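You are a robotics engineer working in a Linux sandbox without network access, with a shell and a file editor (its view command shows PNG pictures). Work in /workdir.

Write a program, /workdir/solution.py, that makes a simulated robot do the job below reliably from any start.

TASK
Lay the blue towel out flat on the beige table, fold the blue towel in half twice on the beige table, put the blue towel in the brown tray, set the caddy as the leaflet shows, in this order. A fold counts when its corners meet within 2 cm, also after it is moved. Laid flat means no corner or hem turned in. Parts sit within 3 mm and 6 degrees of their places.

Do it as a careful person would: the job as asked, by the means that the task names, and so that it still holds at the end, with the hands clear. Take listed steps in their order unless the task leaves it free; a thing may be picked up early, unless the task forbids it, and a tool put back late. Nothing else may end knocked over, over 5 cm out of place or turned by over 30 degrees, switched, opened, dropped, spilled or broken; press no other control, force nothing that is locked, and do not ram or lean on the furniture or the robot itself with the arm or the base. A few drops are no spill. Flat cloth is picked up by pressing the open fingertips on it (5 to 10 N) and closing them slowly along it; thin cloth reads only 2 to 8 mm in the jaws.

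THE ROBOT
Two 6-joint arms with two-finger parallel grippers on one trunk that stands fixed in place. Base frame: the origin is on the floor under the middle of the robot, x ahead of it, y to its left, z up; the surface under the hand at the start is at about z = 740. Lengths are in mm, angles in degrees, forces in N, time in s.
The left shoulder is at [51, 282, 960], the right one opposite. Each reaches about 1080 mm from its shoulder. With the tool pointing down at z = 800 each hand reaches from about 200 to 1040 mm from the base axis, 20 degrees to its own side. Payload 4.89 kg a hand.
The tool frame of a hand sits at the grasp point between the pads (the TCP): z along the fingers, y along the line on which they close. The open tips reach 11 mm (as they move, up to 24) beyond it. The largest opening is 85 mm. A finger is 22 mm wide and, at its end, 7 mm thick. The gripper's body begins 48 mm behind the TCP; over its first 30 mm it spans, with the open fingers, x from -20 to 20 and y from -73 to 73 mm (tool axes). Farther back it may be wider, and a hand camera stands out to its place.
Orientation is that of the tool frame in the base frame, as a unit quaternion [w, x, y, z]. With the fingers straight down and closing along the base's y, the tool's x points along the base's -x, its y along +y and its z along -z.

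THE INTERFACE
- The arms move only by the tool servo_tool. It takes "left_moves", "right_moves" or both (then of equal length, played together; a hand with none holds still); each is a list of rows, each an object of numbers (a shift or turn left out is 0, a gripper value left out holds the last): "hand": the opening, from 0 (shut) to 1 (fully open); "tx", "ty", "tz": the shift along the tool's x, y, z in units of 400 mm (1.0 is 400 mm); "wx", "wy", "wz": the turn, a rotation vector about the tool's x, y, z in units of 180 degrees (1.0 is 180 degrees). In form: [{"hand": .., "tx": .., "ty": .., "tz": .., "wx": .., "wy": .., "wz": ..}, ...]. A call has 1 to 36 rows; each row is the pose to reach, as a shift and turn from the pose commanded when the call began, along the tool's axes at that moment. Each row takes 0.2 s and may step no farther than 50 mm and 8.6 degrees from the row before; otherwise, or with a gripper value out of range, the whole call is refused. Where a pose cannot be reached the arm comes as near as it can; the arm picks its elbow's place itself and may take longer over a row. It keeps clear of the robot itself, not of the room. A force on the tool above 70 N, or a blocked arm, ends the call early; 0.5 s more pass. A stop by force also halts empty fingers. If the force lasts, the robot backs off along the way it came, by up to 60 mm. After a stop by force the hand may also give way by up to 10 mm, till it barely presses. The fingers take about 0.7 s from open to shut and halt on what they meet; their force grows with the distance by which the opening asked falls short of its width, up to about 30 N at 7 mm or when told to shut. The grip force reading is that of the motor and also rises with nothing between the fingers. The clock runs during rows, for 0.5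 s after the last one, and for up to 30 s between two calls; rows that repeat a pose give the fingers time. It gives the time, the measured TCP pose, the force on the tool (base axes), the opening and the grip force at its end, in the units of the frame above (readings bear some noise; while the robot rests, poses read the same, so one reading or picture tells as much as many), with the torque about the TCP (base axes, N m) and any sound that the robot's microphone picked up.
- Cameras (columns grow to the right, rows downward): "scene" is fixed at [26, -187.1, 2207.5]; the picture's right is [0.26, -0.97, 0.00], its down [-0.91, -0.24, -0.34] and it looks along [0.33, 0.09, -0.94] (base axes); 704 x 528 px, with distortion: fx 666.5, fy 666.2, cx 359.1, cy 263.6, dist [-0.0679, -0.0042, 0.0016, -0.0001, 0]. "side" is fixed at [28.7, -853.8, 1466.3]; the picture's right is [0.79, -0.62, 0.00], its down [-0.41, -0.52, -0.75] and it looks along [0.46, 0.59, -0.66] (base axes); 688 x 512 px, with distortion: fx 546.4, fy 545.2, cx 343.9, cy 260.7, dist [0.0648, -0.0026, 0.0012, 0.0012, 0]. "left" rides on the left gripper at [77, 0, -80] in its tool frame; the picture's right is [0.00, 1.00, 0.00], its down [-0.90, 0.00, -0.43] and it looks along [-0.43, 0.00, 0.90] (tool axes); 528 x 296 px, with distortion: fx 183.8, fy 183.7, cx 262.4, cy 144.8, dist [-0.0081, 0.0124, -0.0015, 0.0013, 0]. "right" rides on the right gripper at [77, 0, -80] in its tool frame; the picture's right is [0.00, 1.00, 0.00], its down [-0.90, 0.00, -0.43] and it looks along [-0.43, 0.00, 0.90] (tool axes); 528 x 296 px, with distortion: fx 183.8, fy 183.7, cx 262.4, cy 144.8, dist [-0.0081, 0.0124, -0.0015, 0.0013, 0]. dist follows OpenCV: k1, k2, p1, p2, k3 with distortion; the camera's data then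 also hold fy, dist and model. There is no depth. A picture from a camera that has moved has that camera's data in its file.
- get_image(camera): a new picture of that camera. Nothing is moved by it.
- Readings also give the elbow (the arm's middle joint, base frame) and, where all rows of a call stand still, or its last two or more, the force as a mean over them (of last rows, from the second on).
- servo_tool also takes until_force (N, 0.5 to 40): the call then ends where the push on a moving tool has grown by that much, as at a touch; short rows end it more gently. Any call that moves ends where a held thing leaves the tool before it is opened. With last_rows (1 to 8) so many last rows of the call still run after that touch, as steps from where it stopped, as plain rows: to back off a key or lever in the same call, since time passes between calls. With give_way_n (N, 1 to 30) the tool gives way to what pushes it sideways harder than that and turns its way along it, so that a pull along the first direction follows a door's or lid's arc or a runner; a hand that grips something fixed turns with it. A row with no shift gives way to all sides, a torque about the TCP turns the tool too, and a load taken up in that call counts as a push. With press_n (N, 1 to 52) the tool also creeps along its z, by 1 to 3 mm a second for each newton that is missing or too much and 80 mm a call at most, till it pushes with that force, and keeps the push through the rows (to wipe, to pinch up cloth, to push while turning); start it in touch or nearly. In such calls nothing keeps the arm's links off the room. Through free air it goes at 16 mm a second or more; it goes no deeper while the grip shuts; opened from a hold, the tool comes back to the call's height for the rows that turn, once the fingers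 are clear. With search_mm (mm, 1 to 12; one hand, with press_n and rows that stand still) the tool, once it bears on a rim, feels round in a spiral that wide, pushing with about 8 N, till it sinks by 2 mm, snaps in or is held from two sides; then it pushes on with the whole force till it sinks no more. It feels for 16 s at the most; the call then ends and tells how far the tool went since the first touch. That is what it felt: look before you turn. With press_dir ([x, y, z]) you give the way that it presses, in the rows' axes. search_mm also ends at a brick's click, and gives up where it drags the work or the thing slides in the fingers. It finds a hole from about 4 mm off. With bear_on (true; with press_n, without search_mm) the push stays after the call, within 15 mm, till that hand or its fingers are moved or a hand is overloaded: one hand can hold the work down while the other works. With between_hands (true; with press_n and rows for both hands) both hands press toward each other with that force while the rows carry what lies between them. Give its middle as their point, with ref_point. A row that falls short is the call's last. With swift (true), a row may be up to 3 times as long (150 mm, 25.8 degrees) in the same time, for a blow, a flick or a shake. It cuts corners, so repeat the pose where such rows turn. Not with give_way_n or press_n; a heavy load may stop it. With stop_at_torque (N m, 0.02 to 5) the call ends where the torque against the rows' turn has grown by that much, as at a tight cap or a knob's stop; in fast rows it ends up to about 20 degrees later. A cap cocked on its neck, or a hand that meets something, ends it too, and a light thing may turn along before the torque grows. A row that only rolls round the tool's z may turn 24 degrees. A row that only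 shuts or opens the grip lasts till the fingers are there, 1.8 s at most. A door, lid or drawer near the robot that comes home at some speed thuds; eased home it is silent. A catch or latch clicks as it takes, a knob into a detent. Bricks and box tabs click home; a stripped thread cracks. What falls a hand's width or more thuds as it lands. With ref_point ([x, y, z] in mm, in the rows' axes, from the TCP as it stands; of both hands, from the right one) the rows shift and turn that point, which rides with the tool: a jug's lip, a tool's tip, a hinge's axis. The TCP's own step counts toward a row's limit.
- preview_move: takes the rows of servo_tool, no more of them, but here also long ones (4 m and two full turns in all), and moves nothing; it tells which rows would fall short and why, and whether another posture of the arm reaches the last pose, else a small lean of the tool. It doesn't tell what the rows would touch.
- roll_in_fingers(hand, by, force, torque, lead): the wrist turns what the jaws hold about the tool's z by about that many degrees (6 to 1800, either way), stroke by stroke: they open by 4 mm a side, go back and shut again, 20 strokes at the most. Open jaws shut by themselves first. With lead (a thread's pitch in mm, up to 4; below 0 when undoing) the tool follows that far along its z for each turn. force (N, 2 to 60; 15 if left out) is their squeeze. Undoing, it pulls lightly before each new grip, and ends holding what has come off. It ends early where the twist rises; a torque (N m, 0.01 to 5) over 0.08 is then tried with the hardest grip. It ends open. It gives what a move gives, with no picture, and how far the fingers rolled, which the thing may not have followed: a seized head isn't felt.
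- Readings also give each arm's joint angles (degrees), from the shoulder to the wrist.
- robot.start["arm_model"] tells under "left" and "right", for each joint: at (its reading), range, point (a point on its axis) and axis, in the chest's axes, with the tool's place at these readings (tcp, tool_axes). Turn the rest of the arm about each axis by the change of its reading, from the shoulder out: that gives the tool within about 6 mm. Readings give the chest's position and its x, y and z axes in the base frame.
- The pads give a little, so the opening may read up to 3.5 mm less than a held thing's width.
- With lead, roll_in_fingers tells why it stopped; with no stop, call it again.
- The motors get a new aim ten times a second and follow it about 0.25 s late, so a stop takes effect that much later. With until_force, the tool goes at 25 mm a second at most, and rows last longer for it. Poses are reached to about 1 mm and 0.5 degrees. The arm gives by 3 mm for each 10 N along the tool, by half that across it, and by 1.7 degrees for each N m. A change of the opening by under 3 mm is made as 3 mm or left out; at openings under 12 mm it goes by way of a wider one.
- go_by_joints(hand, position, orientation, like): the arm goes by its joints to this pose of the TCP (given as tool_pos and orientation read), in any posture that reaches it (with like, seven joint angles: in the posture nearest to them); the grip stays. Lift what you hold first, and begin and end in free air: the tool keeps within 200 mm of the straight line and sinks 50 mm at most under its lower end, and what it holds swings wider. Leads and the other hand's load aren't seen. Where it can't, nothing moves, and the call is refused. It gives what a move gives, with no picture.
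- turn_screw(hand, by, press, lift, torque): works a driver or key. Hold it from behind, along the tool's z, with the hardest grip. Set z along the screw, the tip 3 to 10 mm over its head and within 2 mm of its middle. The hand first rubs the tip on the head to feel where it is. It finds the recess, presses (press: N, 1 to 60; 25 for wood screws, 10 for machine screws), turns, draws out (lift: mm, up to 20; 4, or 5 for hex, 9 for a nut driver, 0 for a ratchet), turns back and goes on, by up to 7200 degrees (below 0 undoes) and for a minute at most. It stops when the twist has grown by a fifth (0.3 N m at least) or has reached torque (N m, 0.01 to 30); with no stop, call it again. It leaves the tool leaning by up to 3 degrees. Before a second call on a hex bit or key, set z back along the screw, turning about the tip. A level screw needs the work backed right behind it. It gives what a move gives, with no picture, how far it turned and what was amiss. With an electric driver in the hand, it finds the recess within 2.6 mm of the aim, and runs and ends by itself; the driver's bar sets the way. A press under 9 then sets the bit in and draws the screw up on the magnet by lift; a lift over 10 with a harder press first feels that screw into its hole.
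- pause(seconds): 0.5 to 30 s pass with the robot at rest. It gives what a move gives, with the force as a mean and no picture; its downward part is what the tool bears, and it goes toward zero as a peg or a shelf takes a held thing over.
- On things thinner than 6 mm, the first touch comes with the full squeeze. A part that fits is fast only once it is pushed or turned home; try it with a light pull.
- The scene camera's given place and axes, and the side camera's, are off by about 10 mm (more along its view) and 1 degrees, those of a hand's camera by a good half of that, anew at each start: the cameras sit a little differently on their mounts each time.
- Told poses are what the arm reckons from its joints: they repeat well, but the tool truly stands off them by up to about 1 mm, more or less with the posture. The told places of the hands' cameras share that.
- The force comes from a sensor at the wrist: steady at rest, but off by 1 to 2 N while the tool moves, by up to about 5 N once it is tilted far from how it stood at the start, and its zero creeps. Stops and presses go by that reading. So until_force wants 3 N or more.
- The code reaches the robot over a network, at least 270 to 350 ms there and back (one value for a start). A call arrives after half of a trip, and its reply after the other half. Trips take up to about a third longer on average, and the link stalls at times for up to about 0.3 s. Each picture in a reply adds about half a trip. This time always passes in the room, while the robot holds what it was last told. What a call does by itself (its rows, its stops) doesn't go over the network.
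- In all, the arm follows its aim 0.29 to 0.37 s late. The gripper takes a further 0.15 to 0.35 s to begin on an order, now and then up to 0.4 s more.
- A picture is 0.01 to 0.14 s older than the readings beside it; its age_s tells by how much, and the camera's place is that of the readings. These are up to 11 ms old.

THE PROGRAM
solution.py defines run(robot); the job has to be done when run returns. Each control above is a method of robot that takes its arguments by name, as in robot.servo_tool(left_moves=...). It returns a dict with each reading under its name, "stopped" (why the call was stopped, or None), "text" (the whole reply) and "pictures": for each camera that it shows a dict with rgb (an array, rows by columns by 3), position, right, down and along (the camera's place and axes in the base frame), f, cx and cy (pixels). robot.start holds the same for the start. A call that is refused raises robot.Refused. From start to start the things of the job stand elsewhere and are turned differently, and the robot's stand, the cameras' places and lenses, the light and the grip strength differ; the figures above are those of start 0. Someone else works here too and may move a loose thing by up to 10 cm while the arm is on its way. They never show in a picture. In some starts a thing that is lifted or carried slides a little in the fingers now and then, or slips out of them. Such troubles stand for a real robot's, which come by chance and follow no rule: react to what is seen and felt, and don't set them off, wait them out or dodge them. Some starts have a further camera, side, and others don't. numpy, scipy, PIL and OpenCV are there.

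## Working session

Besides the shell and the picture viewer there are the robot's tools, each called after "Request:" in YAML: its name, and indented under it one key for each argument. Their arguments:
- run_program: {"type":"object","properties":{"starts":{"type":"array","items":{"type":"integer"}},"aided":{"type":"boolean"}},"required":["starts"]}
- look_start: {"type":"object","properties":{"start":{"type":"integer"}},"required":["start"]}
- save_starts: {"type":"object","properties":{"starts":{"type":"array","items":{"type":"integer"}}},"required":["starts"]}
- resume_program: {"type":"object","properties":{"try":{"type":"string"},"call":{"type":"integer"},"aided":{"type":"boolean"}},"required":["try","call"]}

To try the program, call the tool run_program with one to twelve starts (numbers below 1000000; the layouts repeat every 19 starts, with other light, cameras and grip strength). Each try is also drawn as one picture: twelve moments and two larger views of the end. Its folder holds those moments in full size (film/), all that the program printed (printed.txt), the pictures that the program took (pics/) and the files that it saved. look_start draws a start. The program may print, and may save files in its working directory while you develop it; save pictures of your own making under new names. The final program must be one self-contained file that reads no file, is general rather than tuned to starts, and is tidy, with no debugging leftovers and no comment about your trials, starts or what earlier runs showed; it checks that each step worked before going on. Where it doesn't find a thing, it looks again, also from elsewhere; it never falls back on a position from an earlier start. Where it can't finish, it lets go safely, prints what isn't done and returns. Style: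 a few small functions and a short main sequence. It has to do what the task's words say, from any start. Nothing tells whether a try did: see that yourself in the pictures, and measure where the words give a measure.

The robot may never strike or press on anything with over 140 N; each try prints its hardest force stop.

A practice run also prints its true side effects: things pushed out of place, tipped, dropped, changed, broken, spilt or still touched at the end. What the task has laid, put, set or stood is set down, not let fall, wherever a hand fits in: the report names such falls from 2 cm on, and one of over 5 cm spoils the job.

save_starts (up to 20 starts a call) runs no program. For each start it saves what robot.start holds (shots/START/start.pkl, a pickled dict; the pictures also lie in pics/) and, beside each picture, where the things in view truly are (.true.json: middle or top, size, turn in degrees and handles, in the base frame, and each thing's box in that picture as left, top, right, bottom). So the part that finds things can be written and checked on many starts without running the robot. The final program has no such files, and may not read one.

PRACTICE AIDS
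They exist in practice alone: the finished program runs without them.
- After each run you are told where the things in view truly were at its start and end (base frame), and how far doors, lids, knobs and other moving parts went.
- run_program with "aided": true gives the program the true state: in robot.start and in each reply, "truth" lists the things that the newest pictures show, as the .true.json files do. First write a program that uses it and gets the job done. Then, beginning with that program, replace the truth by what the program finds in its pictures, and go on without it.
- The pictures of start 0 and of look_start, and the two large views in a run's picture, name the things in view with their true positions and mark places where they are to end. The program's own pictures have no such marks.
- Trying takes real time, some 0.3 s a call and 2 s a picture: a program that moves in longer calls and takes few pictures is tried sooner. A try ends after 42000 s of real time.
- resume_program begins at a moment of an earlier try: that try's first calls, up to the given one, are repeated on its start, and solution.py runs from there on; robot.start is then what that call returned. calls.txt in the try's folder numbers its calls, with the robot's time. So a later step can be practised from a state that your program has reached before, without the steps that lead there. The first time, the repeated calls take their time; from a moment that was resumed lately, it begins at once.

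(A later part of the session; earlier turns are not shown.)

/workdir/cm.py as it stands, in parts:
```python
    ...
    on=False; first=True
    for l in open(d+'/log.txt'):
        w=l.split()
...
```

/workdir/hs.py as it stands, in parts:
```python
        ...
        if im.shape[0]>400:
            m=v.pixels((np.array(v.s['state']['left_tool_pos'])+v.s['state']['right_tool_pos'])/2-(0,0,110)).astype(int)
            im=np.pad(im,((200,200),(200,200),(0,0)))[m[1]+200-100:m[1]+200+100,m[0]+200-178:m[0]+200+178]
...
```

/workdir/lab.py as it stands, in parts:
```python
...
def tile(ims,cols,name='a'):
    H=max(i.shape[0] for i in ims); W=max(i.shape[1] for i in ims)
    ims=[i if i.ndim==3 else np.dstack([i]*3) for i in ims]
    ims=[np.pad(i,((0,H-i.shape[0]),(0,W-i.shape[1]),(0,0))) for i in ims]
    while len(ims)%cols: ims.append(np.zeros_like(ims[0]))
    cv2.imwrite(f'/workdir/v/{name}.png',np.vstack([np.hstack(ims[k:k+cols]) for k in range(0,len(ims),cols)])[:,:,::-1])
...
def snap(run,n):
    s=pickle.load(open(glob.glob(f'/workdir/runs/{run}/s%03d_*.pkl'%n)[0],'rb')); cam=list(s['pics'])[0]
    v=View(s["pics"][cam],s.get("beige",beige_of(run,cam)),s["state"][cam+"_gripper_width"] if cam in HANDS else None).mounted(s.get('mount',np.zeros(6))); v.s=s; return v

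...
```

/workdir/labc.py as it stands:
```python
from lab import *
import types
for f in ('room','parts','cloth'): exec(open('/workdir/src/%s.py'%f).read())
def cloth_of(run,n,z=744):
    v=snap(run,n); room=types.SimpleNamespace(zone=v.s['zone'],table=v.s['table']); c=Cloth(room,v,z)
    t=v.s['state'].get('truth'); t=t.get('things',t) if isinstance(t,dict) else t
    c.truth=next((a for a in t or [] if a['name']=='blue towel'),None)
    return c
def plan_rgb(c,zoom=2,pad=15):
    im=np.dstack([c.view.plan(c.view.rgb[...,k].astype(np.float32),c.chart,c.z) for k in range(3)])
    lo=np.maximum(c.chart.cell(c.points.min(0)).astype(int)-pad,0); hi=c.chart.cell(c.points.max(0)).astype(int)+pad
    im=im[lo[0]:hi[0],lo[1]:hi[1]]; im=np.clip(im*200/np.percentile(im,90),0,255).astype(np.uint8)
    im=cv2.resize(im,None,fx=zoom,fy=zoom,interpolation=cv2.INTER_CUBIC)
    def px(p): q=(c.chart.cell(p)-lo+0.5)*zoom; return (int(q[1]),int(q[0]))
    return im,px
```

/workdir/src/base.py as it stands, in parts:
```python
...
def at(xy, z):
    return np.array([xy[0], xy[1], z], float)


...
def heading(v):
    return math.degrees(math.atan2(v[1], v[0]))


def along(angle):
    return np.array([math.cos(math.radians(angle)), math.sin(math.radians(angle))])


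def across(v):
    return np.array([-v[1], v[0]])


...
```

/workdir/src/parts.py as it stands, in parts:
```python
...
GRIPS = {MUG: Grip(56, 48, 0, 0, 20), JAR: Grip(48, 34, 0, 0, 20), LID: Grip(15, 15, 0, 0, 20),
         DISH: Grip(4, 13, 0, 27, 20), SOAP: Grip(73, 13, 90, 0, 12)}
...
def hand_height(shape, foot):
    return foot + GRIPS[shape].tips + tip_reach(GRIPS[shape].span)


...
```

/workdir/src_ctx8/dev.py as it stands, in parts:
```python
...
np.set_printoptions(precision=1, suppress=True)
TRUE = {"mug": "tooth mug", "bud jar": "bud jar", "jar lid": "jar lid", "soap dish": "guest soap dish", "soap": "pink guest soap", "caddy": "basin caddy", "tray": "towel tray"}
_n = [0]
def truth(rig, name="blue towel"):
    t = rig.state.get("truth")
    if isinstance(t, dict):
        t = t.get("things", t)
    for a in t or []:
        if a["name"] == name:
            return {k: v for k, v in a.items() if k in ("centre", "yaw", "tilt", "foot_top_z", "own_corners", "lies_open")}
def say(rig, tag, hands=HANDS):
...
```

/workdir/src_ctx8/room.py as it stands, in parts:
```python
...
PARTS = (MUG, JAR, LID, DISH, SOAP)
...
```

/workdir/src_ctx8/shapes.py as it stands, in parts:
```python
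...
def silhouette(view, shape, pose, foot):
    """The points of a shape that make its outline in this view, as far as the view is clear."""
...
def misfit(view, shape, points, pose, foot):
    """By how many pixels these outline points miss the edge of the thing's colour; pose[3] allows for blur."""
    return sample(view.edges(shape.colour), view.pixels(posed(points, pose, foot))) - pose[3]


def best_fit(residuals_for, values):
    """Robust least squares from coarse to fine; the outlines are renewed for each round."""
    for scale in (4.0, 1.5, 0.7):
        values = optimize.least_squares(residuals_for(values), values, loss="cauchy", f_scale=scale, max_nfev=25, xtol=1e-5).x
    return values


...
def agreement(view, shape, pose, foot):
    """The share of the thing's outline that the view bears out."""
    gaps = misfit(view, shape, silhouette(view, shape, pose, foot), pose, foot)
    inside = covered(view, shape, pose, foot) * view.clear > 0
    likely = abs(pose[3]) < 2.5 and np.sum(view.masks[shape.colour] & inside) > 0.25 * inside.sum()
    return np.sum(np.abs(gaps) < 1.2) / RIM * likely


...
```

```bash
cd /workdir && grep -h -A1 "^sought" runs/030*/log.txt | grep -v "^--" | cut -c1-260 | head -16; cat > hd.py <<'E'
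from labc import *
def things(st):
    t=st.get('truth'); t=t.get('things',t) if isinstance(t,dict) else t
    return {a['name']:a for a in t or []}
TN={"mug": "tooth mug", "bud jar": "bud jar", "jar lid": "jar lid", "soap dish": "guest soap dish", "soap": "pink guest soap"}
def fit5(view,shape,guess,foot):
    def residuals_for(start):
        points=silhouette(view,shape,start,start[4])
        return lambda p: np.r_[(p-[*start[:3],0,start[4]])*(0.02,0.02,0.02,0.8,0.02),misfit(view,shape,points,p,p[4])]
    return best_fit(residuals_for,np.array([*guess[:3],0.0,foot]))
ims=[]
for d in sorted(glob.glob('runs/'+sys.argv[1])):
    name=None
    for l in open(d+'/log.txt'):
        w=l.split()
        if w and w[0]=='grip': name=l[5:l.index(' t=')]
        if w and w[0]=='LOOK' and w[2]=='caddystands':
            shape=next(s for s in PARTS if s.name==name); v=snap(d[5:],int(w[1])); st=v.s['state']; p=np.array(st['left_tool_pos']); R=Rotation.from_quat(np.roll(st['left_orientation'],-1)).as_matrix(); yaw=heading(-R[:,0])
            nom=at(p[:2]+across(along(yaw))*GRIPS[shape].side,yaw-GRIPS[shape].turn); foot=p[2]-hand_height(shape,0)
            t=things(st).get(TN[name]); f=fit5(v,shape,nom,foot)
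            print('%-9s'%name,d[-3:],'true',(np.array(t['centre'][:2])-nom[:2]).round(1),'%.1f'%(t['foot_top_z'][0]-foot),'tilt',t['tilt'],'| fit',(f[:2]-nom[:2]).round(1),'%.1f'%(f[4]-foot),'blur %.1f'%f[3],'agr %.2f'%agreement(v,shape,f,f[4]))
            if d.endswith('t96'): ims.append(v.rgb)
tile(ims,3)
E
python3 hd.py '030*' | sort -s -k1,2 | cut -c1-130
```

```text
sought -4.1 t=586.7 stop: None | l [842.5, 339.4, 811.3] F [0.3, 2.9, 6.6] w 56.0 g 30.9
time: 586.7
sought -0.9 t=571.1 stop: None | l [885.6, 104.3, 784.0] F [3.9, 0.9, 6.5] w 4.3 g 18.2
time: 571.1
sought -1.3 t=1116.6 stop: None | l [844.6, 341.6, 814.1] F [0.4, 3.5, 7.2] w 55.2 g 39.7
time: 1116.6
sought -0.5 t=772.0 stop: None | l [536.3, -44.8, 784.4] F [3.7, -0.6, 8.2] w 4.4 g 20.5
time: 772.0
sought 0.2 t=455.0 stop: stopped in row 3 (left hand): it sank and bears again, or is | l [592.1, 291.0, 815.6] F [-0.1, -0.6, 0.0] w 56.0 g 41.0
time: 455.0
sought -4.6 t=801.6 stop: None | l [888.6, 387.2, 810.8] F [2.5, 1.9, 7.6] w 55.2 g 25.1
time: 801.6
sought -0.5 t=957.7 stop: None | l [592.7, 411.8, 802.4] F [1.0, 3.0, 6.4] w 47.9 g 37.8
time: 957.7
bud jar   101 true [0.7 0.3] -0.4 tilt 0 | fit [-0.1 -3.7] 3.3 blur 0.5 agr 0.45
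bud jar   104 true [-0.1 -1.8] -0.5 tilt 0 | fit [ 0.5 -3.9] 2.9 blur 0.7 agr 0.38
bud jar   107 true [0.5 0.4] -0.1 tilt 0 | fit [ 0.7 -3. ] 1.6 blur 0.3 agr 0.43
bud jar   108 true [ 0.1 -1.3] -0.9 tilt 0 | fit [ 0.3 -2.5] 1.1 blur -0.2 agr 0.37
bud jar   109 true [-0.4  0.7] -0.2 tilt 1 | fit [-0.1 -1.6] 1.6 blur 0.4 agr 0.38
bud jar   110 true [ 0.5 -0.8] -0.5 tilt 0 | fit [ 0.6 -2.7] 2.7 blur 1.2 agr 0.40
bud jar   111 true [-0.4 -2.3] -1.0 tilt 0 | fit [ 0.1 -3.8] 1.9 blur 0.4 agr 0.41
bud jar   112 true [-1.2 -0.4] 0.0 tilt 1 | fit [-0.2 -2.2] 2.4 blur 0.1 agr 0.41
bud jar   113 true [ 0.6 -0.9] 0.1 tilt 0 | fit [-0.4 -4.4] 3.2 blur 1.1 agr 0.40
bud jar   t96 true [-0.2  1.5] -0.7 tilt 0 | fit [ 0.1 -0. ] -1.6 blur -0.2 agr 0.41
bud jar   t99 true [-0.3  1. ] 0.0 tilt 0 | fit [-0.1 -2.7] 2.5 blur 0.4 agr 0.39
jar lid   101 true [0.1 0.9] 0.4 tilt 0 | fit [110.3 847.3] -959.8 blur -0.7 agr 0.00
jar lid   104 true [-0.2 -0.1] 1.2 tilt 0 | fit [ -5.4 150.7] -159.0 blur 0.3 agr 0.13
jar lid   107 true [0.2 1. ] 0.5 tilt 1 | fit [-66.1 539.7] -584.1 blur -0.0 agr 0.00
jar lid   108 true [-0.7 -0.5] -0.5 tilt 1 | fit [ 61.2 593.5] -608.4 blur 0.8 agr 0.27
jar lid   109 true [-0.8 -0.4] 0.8 tilt 0 | fit [ 98.5 674.5] -693.9 blur -0.0 agr 0.00
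jar lid   110 true [-0.3 -0.2] -0.5 tilt 0 | fit [-40.3 725.5] -857.3 blur -1.7 agr 0.38
jar lid   111 true [-0.4 -0.8] -0.1 tilt 0 | fit [ -25.4 1062.2] -1111.3 blur 0.1 agr 1.00
jar lid   112 true [-0.5  0.3] -0.2 tilt 0 | fit [-69.6 783.4] -849.5 blur -0.0 agr 0.00
jar lid   113 true [0.6 0.2] 0.1 tilt 0 | fit [ 21.3 262.7] -307.2 blur -4.9 agr 0.00
jar lid   t96 true [0.6 1.2] -0.5 tilt 0 | fit [-19.  103.6] -111.3 blur 4.7 agr 0.00
jar lid   t99 true [0.2 0.9] -0.8 tilt 1 | fit [-25.9 301.1] -319.7 blur -0.7 agr 0.42
mug       101 true [ 1.  -0.6] 0.4 tilt 0 | fit [-0.6 -8.3] 14.6 blur 3.0 agr 0.00
mug       101 true [ 0.3 -1. ] -0.0 tilt 1 | fit [-2.8 -6.6] -0.4 blur 5.2 agr 0.00
mug       104 true [-0.5 -1.7] 0.5 tilt 0 | fit [-2.5 -6.3] -0.2 blur 6.4 agr 0.00
mug       107 true [ 0.5 -0.5] -0.0 tilt 0 | fit [-3.1 -7.6] -1.7 blur 7.7 agr 0.00
mug       108 true [ 0.  -2.5] 0.2 tilt 0 | fit [ -1.9 -16.1] 16.6 blur 10.6 agr 0.00
mug       109 true [ 0.1 -1.7] 0.3 tilt 0 | fit [-2.2  0.8] -2.9 blur 1.6 agr 0.27
mug       110 true [ 0.5 -0.4] 0.2 tilt 0 | fit [-5.5 13.3] -1.9 blur -0.5 agr 0.12
mug       111 true [-0.6 -2.9] -0.7 tilt 0 | fit [-6.1 -2.1] 7.7 blur 2.7 agr 0.00
mug       112 true [-0.5 -1.3] -0.5 tilt 1 | fit [ -1.8 -14.2] 16.1 blur 11.6 agr 0.00
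mug       112 true [-0.3 -0.9] -1.0 tilt 1 | fit [-187.  1934.4] -3399.4 blur -29.7 agr 0.00
mug       113 true [ 0.2 -2.1] -0.3 tilt 0 | fit [0.  0.2] 129.1 blur -0.0 agr 0.00
mug       t96 true [-0.5  0.7] -12.7 tilt 2 | fit [-3.5  5.5] 4.8 blur 0.2 agr 0.13
mug       t96 true [1.8 0.5] -13.2 tilt 4 | fit [ 1.3 -6.9] -4.4 blur 4.0 agr 0.00
mug       t99 true [-0.5 -0.2] -0.7 tilt 1 | fit [  8.2 -25.7] 133.8 blur 0.0 agr 0.00
soap      101 true [ 0.6 -1. ] -0.7 tilt 1 | fit [0.1 5.3] -9.8 blur -4.8 agr 0.00
soap      104 true [ 0.2 -1.3] -1.1 tilt 0 | fit [0.3 5.1] -7.4 blur -4.6 agr 0.00
soap      107 true [0.4 0.5] 0.4 tilt 0 | fit [ 0.8 14.4] -18.5 blur -8.0 agr 0.00
soap      108 true [-0.5 -1.8] -0.6 tilt 0 | fit [0.5 7.9] -9.8 blur -5.3 agr 0.00
soap      109 true [-0.5 -0.5] -0.6 tilt 0 | fit [-0.8 11.9] -15.9 blur -7.2 agr 0.00
soap      110 true [ 0.6 -1.7] 0.4 tilt 0 | fit [ 0.5 -1.7] 1.7 blur -0.5 agr 0.46
soap      111 true [-0.1 -1.5] -0.8 tilt 0 | fit [-1.6 16.3] -22.3 blur -7.9 agr 0.00
soap      112 true [-0.5 -0.8] -0.9 tilt 0 | fit [0.1 8.2] -11.4 blur -6.1 agr 0.00
soap      113 true [ 0.2 -0.9] -1.0 tilt 0 | fit [-0.8  7.7] -11.1 blur -5.8 agr 0.00
soap      t96 true [ 0.3 -0.1] -0.3 tilt 1 | fit [ 0.4 -0.5] -0.1 blur -1.7 agr 0.48
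soap      t99 true [ 0.2 -0.3] 0.3 tilt 0 | fit [-0.9  5. ] -6.7 blur -4.6 agr 0.00
soap dish 101 true [0.  0.8] -1.8 tilt 1 | fit [8.6 4.2] -18.6 blur -6.6 agr 0.00
soap dish 104 true [-1.9 -0.6] -2.0 tilt 2 | fit [-1.3 -0.2] -4.4 blur -0.4 agr 0.41
soap dish 107 true [1.6 0. ] -1.1 tilt 1 | fit [-0.4 -0.4] -3.2 blur -0.5 agr 0.40
soap dish 108 true [-0.1 -1.1] -2.2 tilt 2 | fit [0.1 0.6] -4.9 blur -0.1 agr 0.36
soap dish 109 true [ 0.7 -0.9] -1.3 tilt 1 | fit [ 0.  -0.6] -4.6 blur -0.2 agr 0.40
soap dish 110 true [-1.7  0.1] -1.7 tilt 2 | fit [-1.  -1.1] -4.0 blur -0.4 agr 0.41
soap dish 111 true [-2.3 -0.5] -2.5 tilt 2 | fit [-2.2  0.5] -3.2 blur 0.1 agr 0.38
soap dish 112 true [-1.3  0.2] -1.7 tilt 1 | fit [8.6 5. ] -18.2 blur -8.3 agr 0.00
soap dish 113 true [-0.8  0.2] -2.4 tilt 2 | fit [10.6  5.2] -24.0 blur -9.3 agr 0.00
soap dish t96 true [0.5 1.3] -1.7 tilt 1 | fit [ 0.2 -0.6] -4.4 blur -0.3 agr 0.38
soap dish t99 true [-1.4  0.6] -1.7 tilt 2 | fit [-1.8  0.1] -4.2 blur -0.4 agr 0.38
```

```bash
cd /workdir; ls; wc -l src/*.py solution.py; cat mkall.sh
```

```text
__pycache__
ca.py
cb.py
cl.py
cm.py
cons.py
cz.py
depth.py
err9.pkl
err9b.pkl
exp
ga.py
gb.py
hd.py
hs.py
kin.py
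lab.py
labc.py
lg.sh
m1.py
m2.py
mk.sh
mkall.sh
mkresume.py
mock.py
moved.py
nf.py
pics
pk.py
reg.py
runs
seq.py
shots
show.py
shut.py
solution.py
src
src_ctx4
src_ctx5
src_ctx6
src_ctx7
src_ctx8
start0
su.py
t.py
t1.py
t2.py
t3.py
t4.py
t5.py
t6.py
t7.py
t8.py
tl.sh
tr.py
truth.pkl
v
   195 src/base.py
    38 src/calib.py
    38 src/calib_klt.py
   109 src/cloth.py
    58 src/dev.py
   271 src/fold.py
    30 src/main.py
   233 src/parts.py
   140 src/room.py
   128 src/shapes.py
    19 src/top.py
   240 src/towel.py
   115 src/view.py
    42 src/view_old.py
  1519 solution.py
  3175 total
#!/bin/bash
cd /workdir && ./mk.sh src/base.py src/view.py src/shapes.py src/room.py src/parts.py src/cloth.py src/towel.py $(ls src/fold.py 2>/dev/null) src/dev.py "$@"
```

```bash
cd /workdir; cat src/base.py src/view.py src/dev.py src/main.py
```

```text
import contextlib
import copy
import itertools
import math
from collections import namedtuple

import cv2
import numpy as np
from scipy import ndimage, optimize, spatial
from scipy.spatial.transform import Rotation

HANDS = ("left", "right")
SIDE = {"left": 1, "right": -1}
OTHER = {"left": "right", "right": "left"}
ARM_BASE = {"left": np.array([60.0, 420.0]), "right": np.array([60.0, -420.0])}
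UP = np.array([0.0, 0.0, 1.0])
TABLE_Z = 740.0
OPEN = 85.0
NEAREST = 285.0


class Trouble(Exception):
    """A step that could not be done."""


# ---------------------------------------------------------------- geometry

def size(v):
    return float(np.linalg.norm(v))


def unit(v):
    return np.asarray(v, float) / max(size(v), 1e-9)


def at(xy, z):
    return np.array([xy[0], xy[1], z], float)


def lifted(places, z):
    return np.concatenate([places, np.full_like(places[..., :1], z)], -1)


def heading(v):
    return math.degrees(math.atan2(v[1], v[0]))


def along(angle):
    return np.array([math.cos(math.radians(angle)), math.sin(math.radians(angle))])


def across(v):
    return np.array([-v[1], v[0]])


def wrap(angle, period=360.0):
    return (angle + period / 2) % period - period / 2


def rotation(degrees):
    return Rotation.from_rotvec(np.radians(degrees)).as_matrix()


def tool_axes(yaw, lean):
    """Fingers down, turned by yaw, then swung so that the tips lean along the level vector lean (degrees)."""
    return rotation([lean[1], -lean[0], 0]) @ rotation(UP * yaw) @ np.diag([-1.0, 1.0, -1.0])


def tip_reach(width):
    """How far the fingertips stand beyond the TCP at this opening."""
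    return 24.0 - 57.15 + math.sqrt(57.15 ** 2 - (width / 2 - 5.5) ** 2)


def bearing(hand, point):
    return heading(np.asarray(point[:2]) - ARM_BASE[hand])


def distance(hand, point):
    return size(np.asarray(point[:2]) - ARM_BASE[hand])


def reaches(hand, pos, lean):
    """Whether the wrist is then neither too near the arm's base nor too far from the shoulder."""
    wrist = pos - 242 * tool_axes(0, lean)[:, 2]
    cos, sin = along(lean @ along(bearing(hand, wrist)))
    out = math.sqrt(max(distance(hand, wrist) ** 2 - 127 ** 2, 0)) - 100 * cos
    return distance(hand, wrist) >= NEAREST - 3 and math.hypot(out, wrist[2] - 100 * sin - 960) < 795


def lean_to_reach(hand, pos, lean):
    """The lean nearest to the wished one with which the arm reaches this point."""
    leans = (lean + along(bearing(hand, pos)) * extra for extra in sorted(range(-45, 76), key=abs))
    return next((other for other in leans if reaches(hand, pos, other)), lean)


# ---------------------------------------------------------------- motion

Pose = namedtuple("Pose", "pos yaw lean width", defaults=(None,) * 4)


def upright(place, z, yaw=None, width=None):
    return Pose(at(place, z), yaw, np.zeros(2), width)


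class Rig:
    """The robot, moved by poses in the base frame. A pose's fields left as None keep their value."""

    def __init__(self, robot):
        self.robot = robot
        self.state = dict(robot.start)
        self.aim = {h: Pose(yaw=0.0, width=OPEN) for h in HANDS}
        self.aim = {h: self.commanded(h) for h in HANDS}

    def position(self, hand):
        return np.array(self.state[hand + "_tool_pos"], float)

    def axes(self, hand):
        return Rotation.from_quat(np.roll(self.state[hand + "_orientation"], -1)).as_matrix()

    def width(self, hand):
        return self.state[hand + "_gripper_width"]

    def force(self, hand):
        return np.array(self.state[hand + "_contact_force"], float)

    def commanded(self, hand):
        """The pose that the motors aim at: the measured one, less what the arm gives under load."""
        axes, last = self.axes(hand), self.aim[hand]
        push = axes.T @ self.force(hand)
        give = axes @ (push * (0.15, 0.15, 0.3)) * (size(push) > 3)
        lean = unit(axes[:2, 2]) * math.degrees(math.atan2(size(axes[:2, 2]), -axes[2, 2]))
        yaw = heading(rotation([-lean[1], lean[0], 0]) @ -axes[:, 0])
        return Pose(self.position(hand) - give, last.yaw + wrap(yaw - last.yaw), lean, last.width)

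    def legs(self, hand, poses):
        chain = [self.aim[hand]]
        for pose in poses:
            full = Pose(*(old if new is None else np.array(new, float) for old, new in zip(chain[-1], pose)))
            chain.append(full if pose.pos is None else full._replace(lean=lean_to_reach(hand, full.pos, full.lean)))
        return list(zip(chain, chain[1:]))

    def rows(self, hand, steps):
        origin, axes = self.commanded(hand).pos, self.axes(hand)
        rows = []
        for step in steps:
            shift = axes.T @ (step.pos - origin) / 400
            spin = Rotation.from_matrix(axes.T @ tool_axes(step.yaw, step.lean)).as_rotvec() / math.pi
            values = [*shift, *spin, np.clip(step.width / OPEN, 0, 1)]
            rows.append(dict(zip(("tx", "ty", "tz", "wx", "wy", "wz", "hand"), map(float, values))))
        return rows

    def move(self, paths, speed=210.0, jaw_speed=500.0, hold=0, **options):
        """Take the hands through their lists of poses together. Returns why they fell short, or None."""
        legs = {h: self.legs(h, poses) for h, poses in paths.items()}
        counts = [max(row_count(a, b, speed, jaw_speed) for a, b in group) for group in zip(*legs.values())]
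        steps = {h: [Pose(*(x + (y - x) * k / n for x, y in zip(a, b))) for (a, b), n in zip(legs[h], counts) for k in range(1, n + 1)]
                 for h in legs}
        for first in range(0, sum(counts) + hold, 36):
            part = {h: (s + s[-1:] * hold)[first:first + 36] for h, s in steps.items()}
            self.state.update(self.robot.servo_tool(**{h + "_moves": self.rows(h, s) for h, s in part.items()}, **options))
            why = self.settle({h: s[-1] for h, s in part.items()}, "press_n" in options)
            if why:
                return why
        return None

    def settle(self, goals, pressed):
        """Note where the hands stand after a call, and tell why if that is not at their goals."""
        why = self.state["stopped"]
        for hand in HANDS:
            goal = self.aim[hand] = goals.get(hand, self.aim[hand])
            true = self.commanded(hand)
            short = size(true.pos - goal.pos) > 7 or size([true.yaw - goal.yaw, *(true.lean - goal.lean)]) > 3
            if short or hand in goals and (pressed or self.state["stopped"]):
                self.aim[hand] = true._replace(yaw=wrap(true.yaw))
            if short and hand in goals and not pressed:
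                why = why or f"the {hand} arm fell short"
        return why

    def reach(self, paths, **options):
        """Move through free air, where falling short is a trouble."""
        why = self.move(paths, **options)
        if why:
            raise Trouble(why)

    def go(self, hand, pos=None, yaw=None, lean=None, width=None, **options):
        return self.move({hand: [Pose(pos, yaw, lean, width)]}, **options)

    def picture(self, camera):
        self.state.update(self.robot.get_image(camera=camera))
        return self.state["pictures"][camera]


def row_count(a, b, speed, jaw_speed):
    swing = size([b.yaw - a.yaw, size(b.lean - a.lean)])
    return max(1, math.ceil(max(size(b.pos - a.pos) / speed, swing / 36, abs(b.width - a.width) / jaw_speed) / 0.2 - 1e-6))


# ---------------------------------------------------------------- pictures

# Colours as log(red / green) and log(blue / green), counted from the table's own beige.
TINTS = [("beige", 0, 0), ("white", -0.055, 0.10), ("white", -0.09, 0.19), ("teal", -0.24, 0.11), ("teal", -0.45, 0.16),
         ("brown", 0.21, -0.14), ("brown", 0.18, 0), ("pink", 0.18, 0.19), ("blue", -0.30, 0.40), ("blue", -0.55, 0.58)]


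def tint_and_light(rgb):
    light = np.log(cv2.GaussianBlur(rgb.astype(np.float32), (0, 0), 0.8) + 2)
    return light[..., ::2] - light[..., 1:2], light.max(-1)


def table_tint(rgb):
    """The tint that a camera gives the table. Of an overview's large, even patches, the table is the yellowest."""
    tint, light = tint_and_light(rgb)
    counts = ndimage.gaussian_filter(np.histogram2d(*tint.reshape(-1, 2).T, 100, [(-0.5, 0.5)] * 2, weights=np.exp(light).ravel())[0], 1)
    peaks = np.argwhere((counts == ndimage.maximum_filter(counts, 9)) & (counts > 0.15 * counts.max())) / 100 - 0.495
    return min(peaks, key=lambda peak: 1.6 * abs(peak[0] + 0.45 * peak[1]) + peak[1])


def paint(rgb, beige):
    """A mask for each colour of the job's things. The blur round teal and blue things doesn't count as white."""
    tint, light = tint_and_light(rgb)
    gaps = np.abs(tint - beige).max(-1)
    table = gaps <= max(0.03, np.percentile(gaps, 1))
    tint -= tint[table].mean(0)
    nearest = np.argmin([(tint[..., 0] - a) ** 2 + (tint[..., 1] - b) ** 2 for _, a, b in TINTS], 0)
    shade = light - np.median(light[table])
    masks = {name: np.isin(nearest, [k for k, t in enumerate(TINTS) if t[0] == name]) for name, _, _ in TINTS}
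    masks = {name: mask & (shade > (-0.9 if name in ("beige", "white", "pink") else -1.7)) for name, mask in masks.items()}
    masks["white"] &= ~ndimage.binary_dilation(ndimage.binary_opening(masks["teal"] | masks["blue"]), iterations=3)
    return masks


class Chart:
    """A level square of the room as a picture: rows run along x, columns along y."""

    def __init__(self, centre, half, step):
        self.corner, self.step = np.asarray(centre[:2], float) - half, step
        self.grid = self.place(np.moveaxis(np.indices((int(2 * half / step) + 1,) * 2), 0, -1))

    def place(self, cells):
        return self.corner + np.asarray(cells) * self.step

    def cell(self, places):
        return (np.asarray(places)[..., :2] - self.corner) / self.step

    def read(self, image, places):
        return sample(image, self.cell(places)[..., ::-1])

    def outline(self, mask):
        rims = cv2.findContours(mask.astype(np.uint8), cv2.RETR_EXTERNAL, cv2.CHAIN_APPROX_NONE)[0]
        return self.place(max(rims, key=len)[:, 0, ::-1])


def sample(image, pixels):
    """The image's values at these (column, row) places; 0 outside it."""
    return ndimage.map_coordinates(image, np.moveaxis(pixels, -1, 0)[::-1], output=float, order=1)


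class View:
    """A picture with its camera, to go between pixels and the base frame. For a hand's camera, jaws is the opening."""

    def __init__(self, picture, beige=None, jaws=None):
        self.rgb = picture["rgb"]
        self.beige = table_tint(self.rgb) if beige is None else beige
        self.masks, self.distances = paint(self.rgb, self.beige), {}
        self.clear = np.pad(np.ones(np.subtract(self.rgb.shape[:2], 6), np.float32), 3)
        if jaws is not None:
            finger = int(268 - 0.62 * jaws)
            self.clear[160:, :finger] = self.clear[160:, -finger:] = self.clear[280:] = 0
        self.origin = np.array(picture["position"], float)
        self.axes = Rotation.from_matrix(np.array([picture[k] for k in ("right", "down", "along")]).T).as_matrix()
        self.lens = np.array([[picture["f"], 0, picture["cx"]], [0, picture.get("fy", picture["f"]), picture["cy"]], [0, 0, 1.0]])
        self.dist = np.array(picture.get("dist", np.zeros(5)), float)

    def mounted(self, error):
        """This view with the camera shifted (mm) and turned (degrees) along its own axes."""
        view = copy.copy(self)
        view.origin, view.axes = self.origin + self.axes @ error[:3], self.axes @ rotation(error[3:])
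        return view

    def pixels(self, points):
        q = (np.asarray(points, float) - self.origin) @ self.axes
        depth = np.maximum(q[..., 2], 1e-3)
        x, y = np.clip(q[..., 0] / depth, -1.8, 1.8), np.clip(q[..., 1] / depth, -1.8, 1.8)
        k1, k2, p1, p2, k3 = self.dist
        r2 = x * x + y * y
        radial = 1 + r2 * (k1 + r2 * (k2 + r2 * k3))
        u = x * radial + 2 * p1 * x * y + p2 * (r2 + 2 * x * x)
        v = y * radial + p1 * (r2 + 2 * y * y) + 2 * p2 * x * y
        return np.stack([u, v], -1) * np.diag(self.lens)[:2] + self.lens[:2, 2]

    def rays(self, pixels):
        flat = cv2.undistortPoints(np.asarray(pixels, float).reshape(-1, 1, 2), self.lens, self.dist)[:, 0]
        rays = np.c_[flat, np.ones(len(flat))] @ self.axes.T
        return rays / np.linalg.norm(rays, axis=1, keepdims=True)

    def on_level(self, pixels, z):
        rays = self.rays(pixels)
        return (self.origin + rays * ((z - self.origin[2]) / np.minimum(rays[:, 2:], -0.01)))[:, :2]

    def plan(self, image, chart, z):
        """What this image shows of the chart's places at height z."""
        return sample(image * self.clear, self.pixels(lifted(chart.grid, z)))

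    def edges(self, colour):
        """Each pixel's distance from the patches of this colour, below 0 within them."""
        if colour not in self.distances:
            mask = ndimage.binary_fill_holes(cv2.medianBlur(self.masks[colour].astype(np.uint8), 3))
            signed = np.where(mask, 0.5 - ndimage.distance_transform_edt(mask), ndimage.distance_transform_edt(~mask) - 0.5)
            self.distances[colour] = cv2.GaussianBlur(signed, (0, 0), 0.8)
        return self.distances[colour]


import pickle, sys, time as _time
sys.stdout = open("log.txt", "w", buffering=1)
np.set_printoptions(precision=1, suppress=True)
TRUE = {"mug": "tooth mug", "bud jar": "bud jar", "jar lid": "jar lid", "soap dish": "guest soap dish", "soap": "pink guest soap", "caddy": "basin caddy", "tray": "towel tray"}
_n = [0]
def truth(rig, name="blue towel"):
    t = rig.state.get("truth")
    if isinstance(t, dict):
        t = t.get("things", t)
    for a in t or []:
        if a["name"] == name:
            return {k: v for k, v in a.items() if k in ("centre", "yaw", "tilt", "foot_top_z", "own_corners", "lies_open")}
def say(rig, tag, hands=HANDS):
    print(tag, "t=%.1f" % rig.state["time"], "stop:", rig.state["stopped"] and rig.state["stopped"][:60], *["| %s %s F %s w %.1f g %.1f" % (h[0], rig.state[h + "_tool_pos"], rig.state[h + "_contact_force"], rig.width(h), rig.state[h + "_grasp_force"]) for h in hands])
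_look = Room.look
def _l(self, hand):
    view = _look(self, hand)
    _n[0] += 1
    f = sys._getframe(1)
    while f.f_code.co_name in ("look_from", "overviews", "<listcomp>", "<genexpr>"):
        f = f.f_back
    tag = f.f_code.co_name.replace("_", "")
    st = {k: v for k, v in self.rig.state.items() if k not in ("pictures", "arm_model")}
    pickle.dump({"pics": {hand: self.rig.state["pictures"][hand]}, "state": st, "mount": self.mounts[hand], "beige": view.beige, "zone": self.zone, "table": self.table,
                 "poses": {s.name: (p, self.feet[s]) for s, p in self.poses.items()}}, open("s%03d_%s.pkl" % (_n[0], tag), "wb"))
    print("LOOK", _n[0], tag, hand, "t=%.1f" % st["time"], *([corners_now(self.rig)] if tag in ("seetowel", "layfromtip", "putintray") else []))
    return view
Room.look = _l
_settle = Rig.settle
def _s(self, goals, pressed):
    why = _settle(self, goals, pressed)
    if why and "force on the tool changed" not in why:
        print("WHY t=%.1f" % self.state["time"], why, {h: (g.pos.round(), round(float(g.yaw)), g.lean.round(), self.position(h), self.state[h + "_joint angles"]) for h, g in goals.items()})
    return why
Rig.settle = _s
_init = Trouble.__init__
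def _t(self, *a):
    print("TROUBLE", *a)
    _init(self, *a)
Trouble.__init__ = _t
def corners_now(rig):
    t = truth(rig)
    return t and (" ".join("(%d,%d,%d)" % tuple(c) for c in t.get("own_corners", [])), t.get("lies_open"))
def peek(rig, tag, cam=None):
    cam = cam or ("side" if "side" in rig.robot.start["pictures"] else "scene")
    pic = rig.picture(cam)
    _n[0] += 1
    st = {k: v for k, v in rig.state.items() if k not in ("pictures", "arm_model")}
    pickle.dump({"pics": {cam: pic}, "state": st}, open("s%03d_%s.pkl" % (_n[0], tag), "wb"))
    print("PEEK", _n[0], tag, cam, "t=%.1f" % st["time"], corners_now(rig))
_rng = np.random.default_rng()
def variant(tag, *choices):
    c = FORCED.get(tag, choices[_rng.integers(len(choices))])
    print("VARIANT", tag, c)
    return c
FORCED = {}


# ---------------------------------------------------------------- the job

def leave(room):
    """Set down whatever a hand still holds, and take both hands clear."""
    rig = room.rig
    for hand in HANDS:
        if rig.width(hand) > rig.aim[hand].width + 1.5:
            rig.go(hand, at(rig.aim[hand].pos, TABLE_Z + 30), speed=50, until_force=5)
            rig.go(hand, width=OPEN, hold=1)
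    for hand in HANDS * (room.table is not None):
        with contextlib.suppress(Trouble):
            room.stand_by(hand)


def run(robot):
    room = Room(robot)
    steps = {survey: "finding the things", clear_the_zone: "making room for the towel",
             stow_towel: "folding the towel and putting it in the tray", set_caddy: "setting the caddy"}
    try:
        for step in list(steps):
            step(room)
            print("DONE", steps[step], "t=%.0f" % room.rig.state["time"], corners_now(room.rig))
            del steps[step]
        print("The job is done.")
    except (Trouble, robot.Refused) as trouble:
        print(f"Stopped, as {trouble}. Not done: {', '.join(steps.values())}.")
    with contextlib.suppress(robot.Refused):
        leave(room)
```

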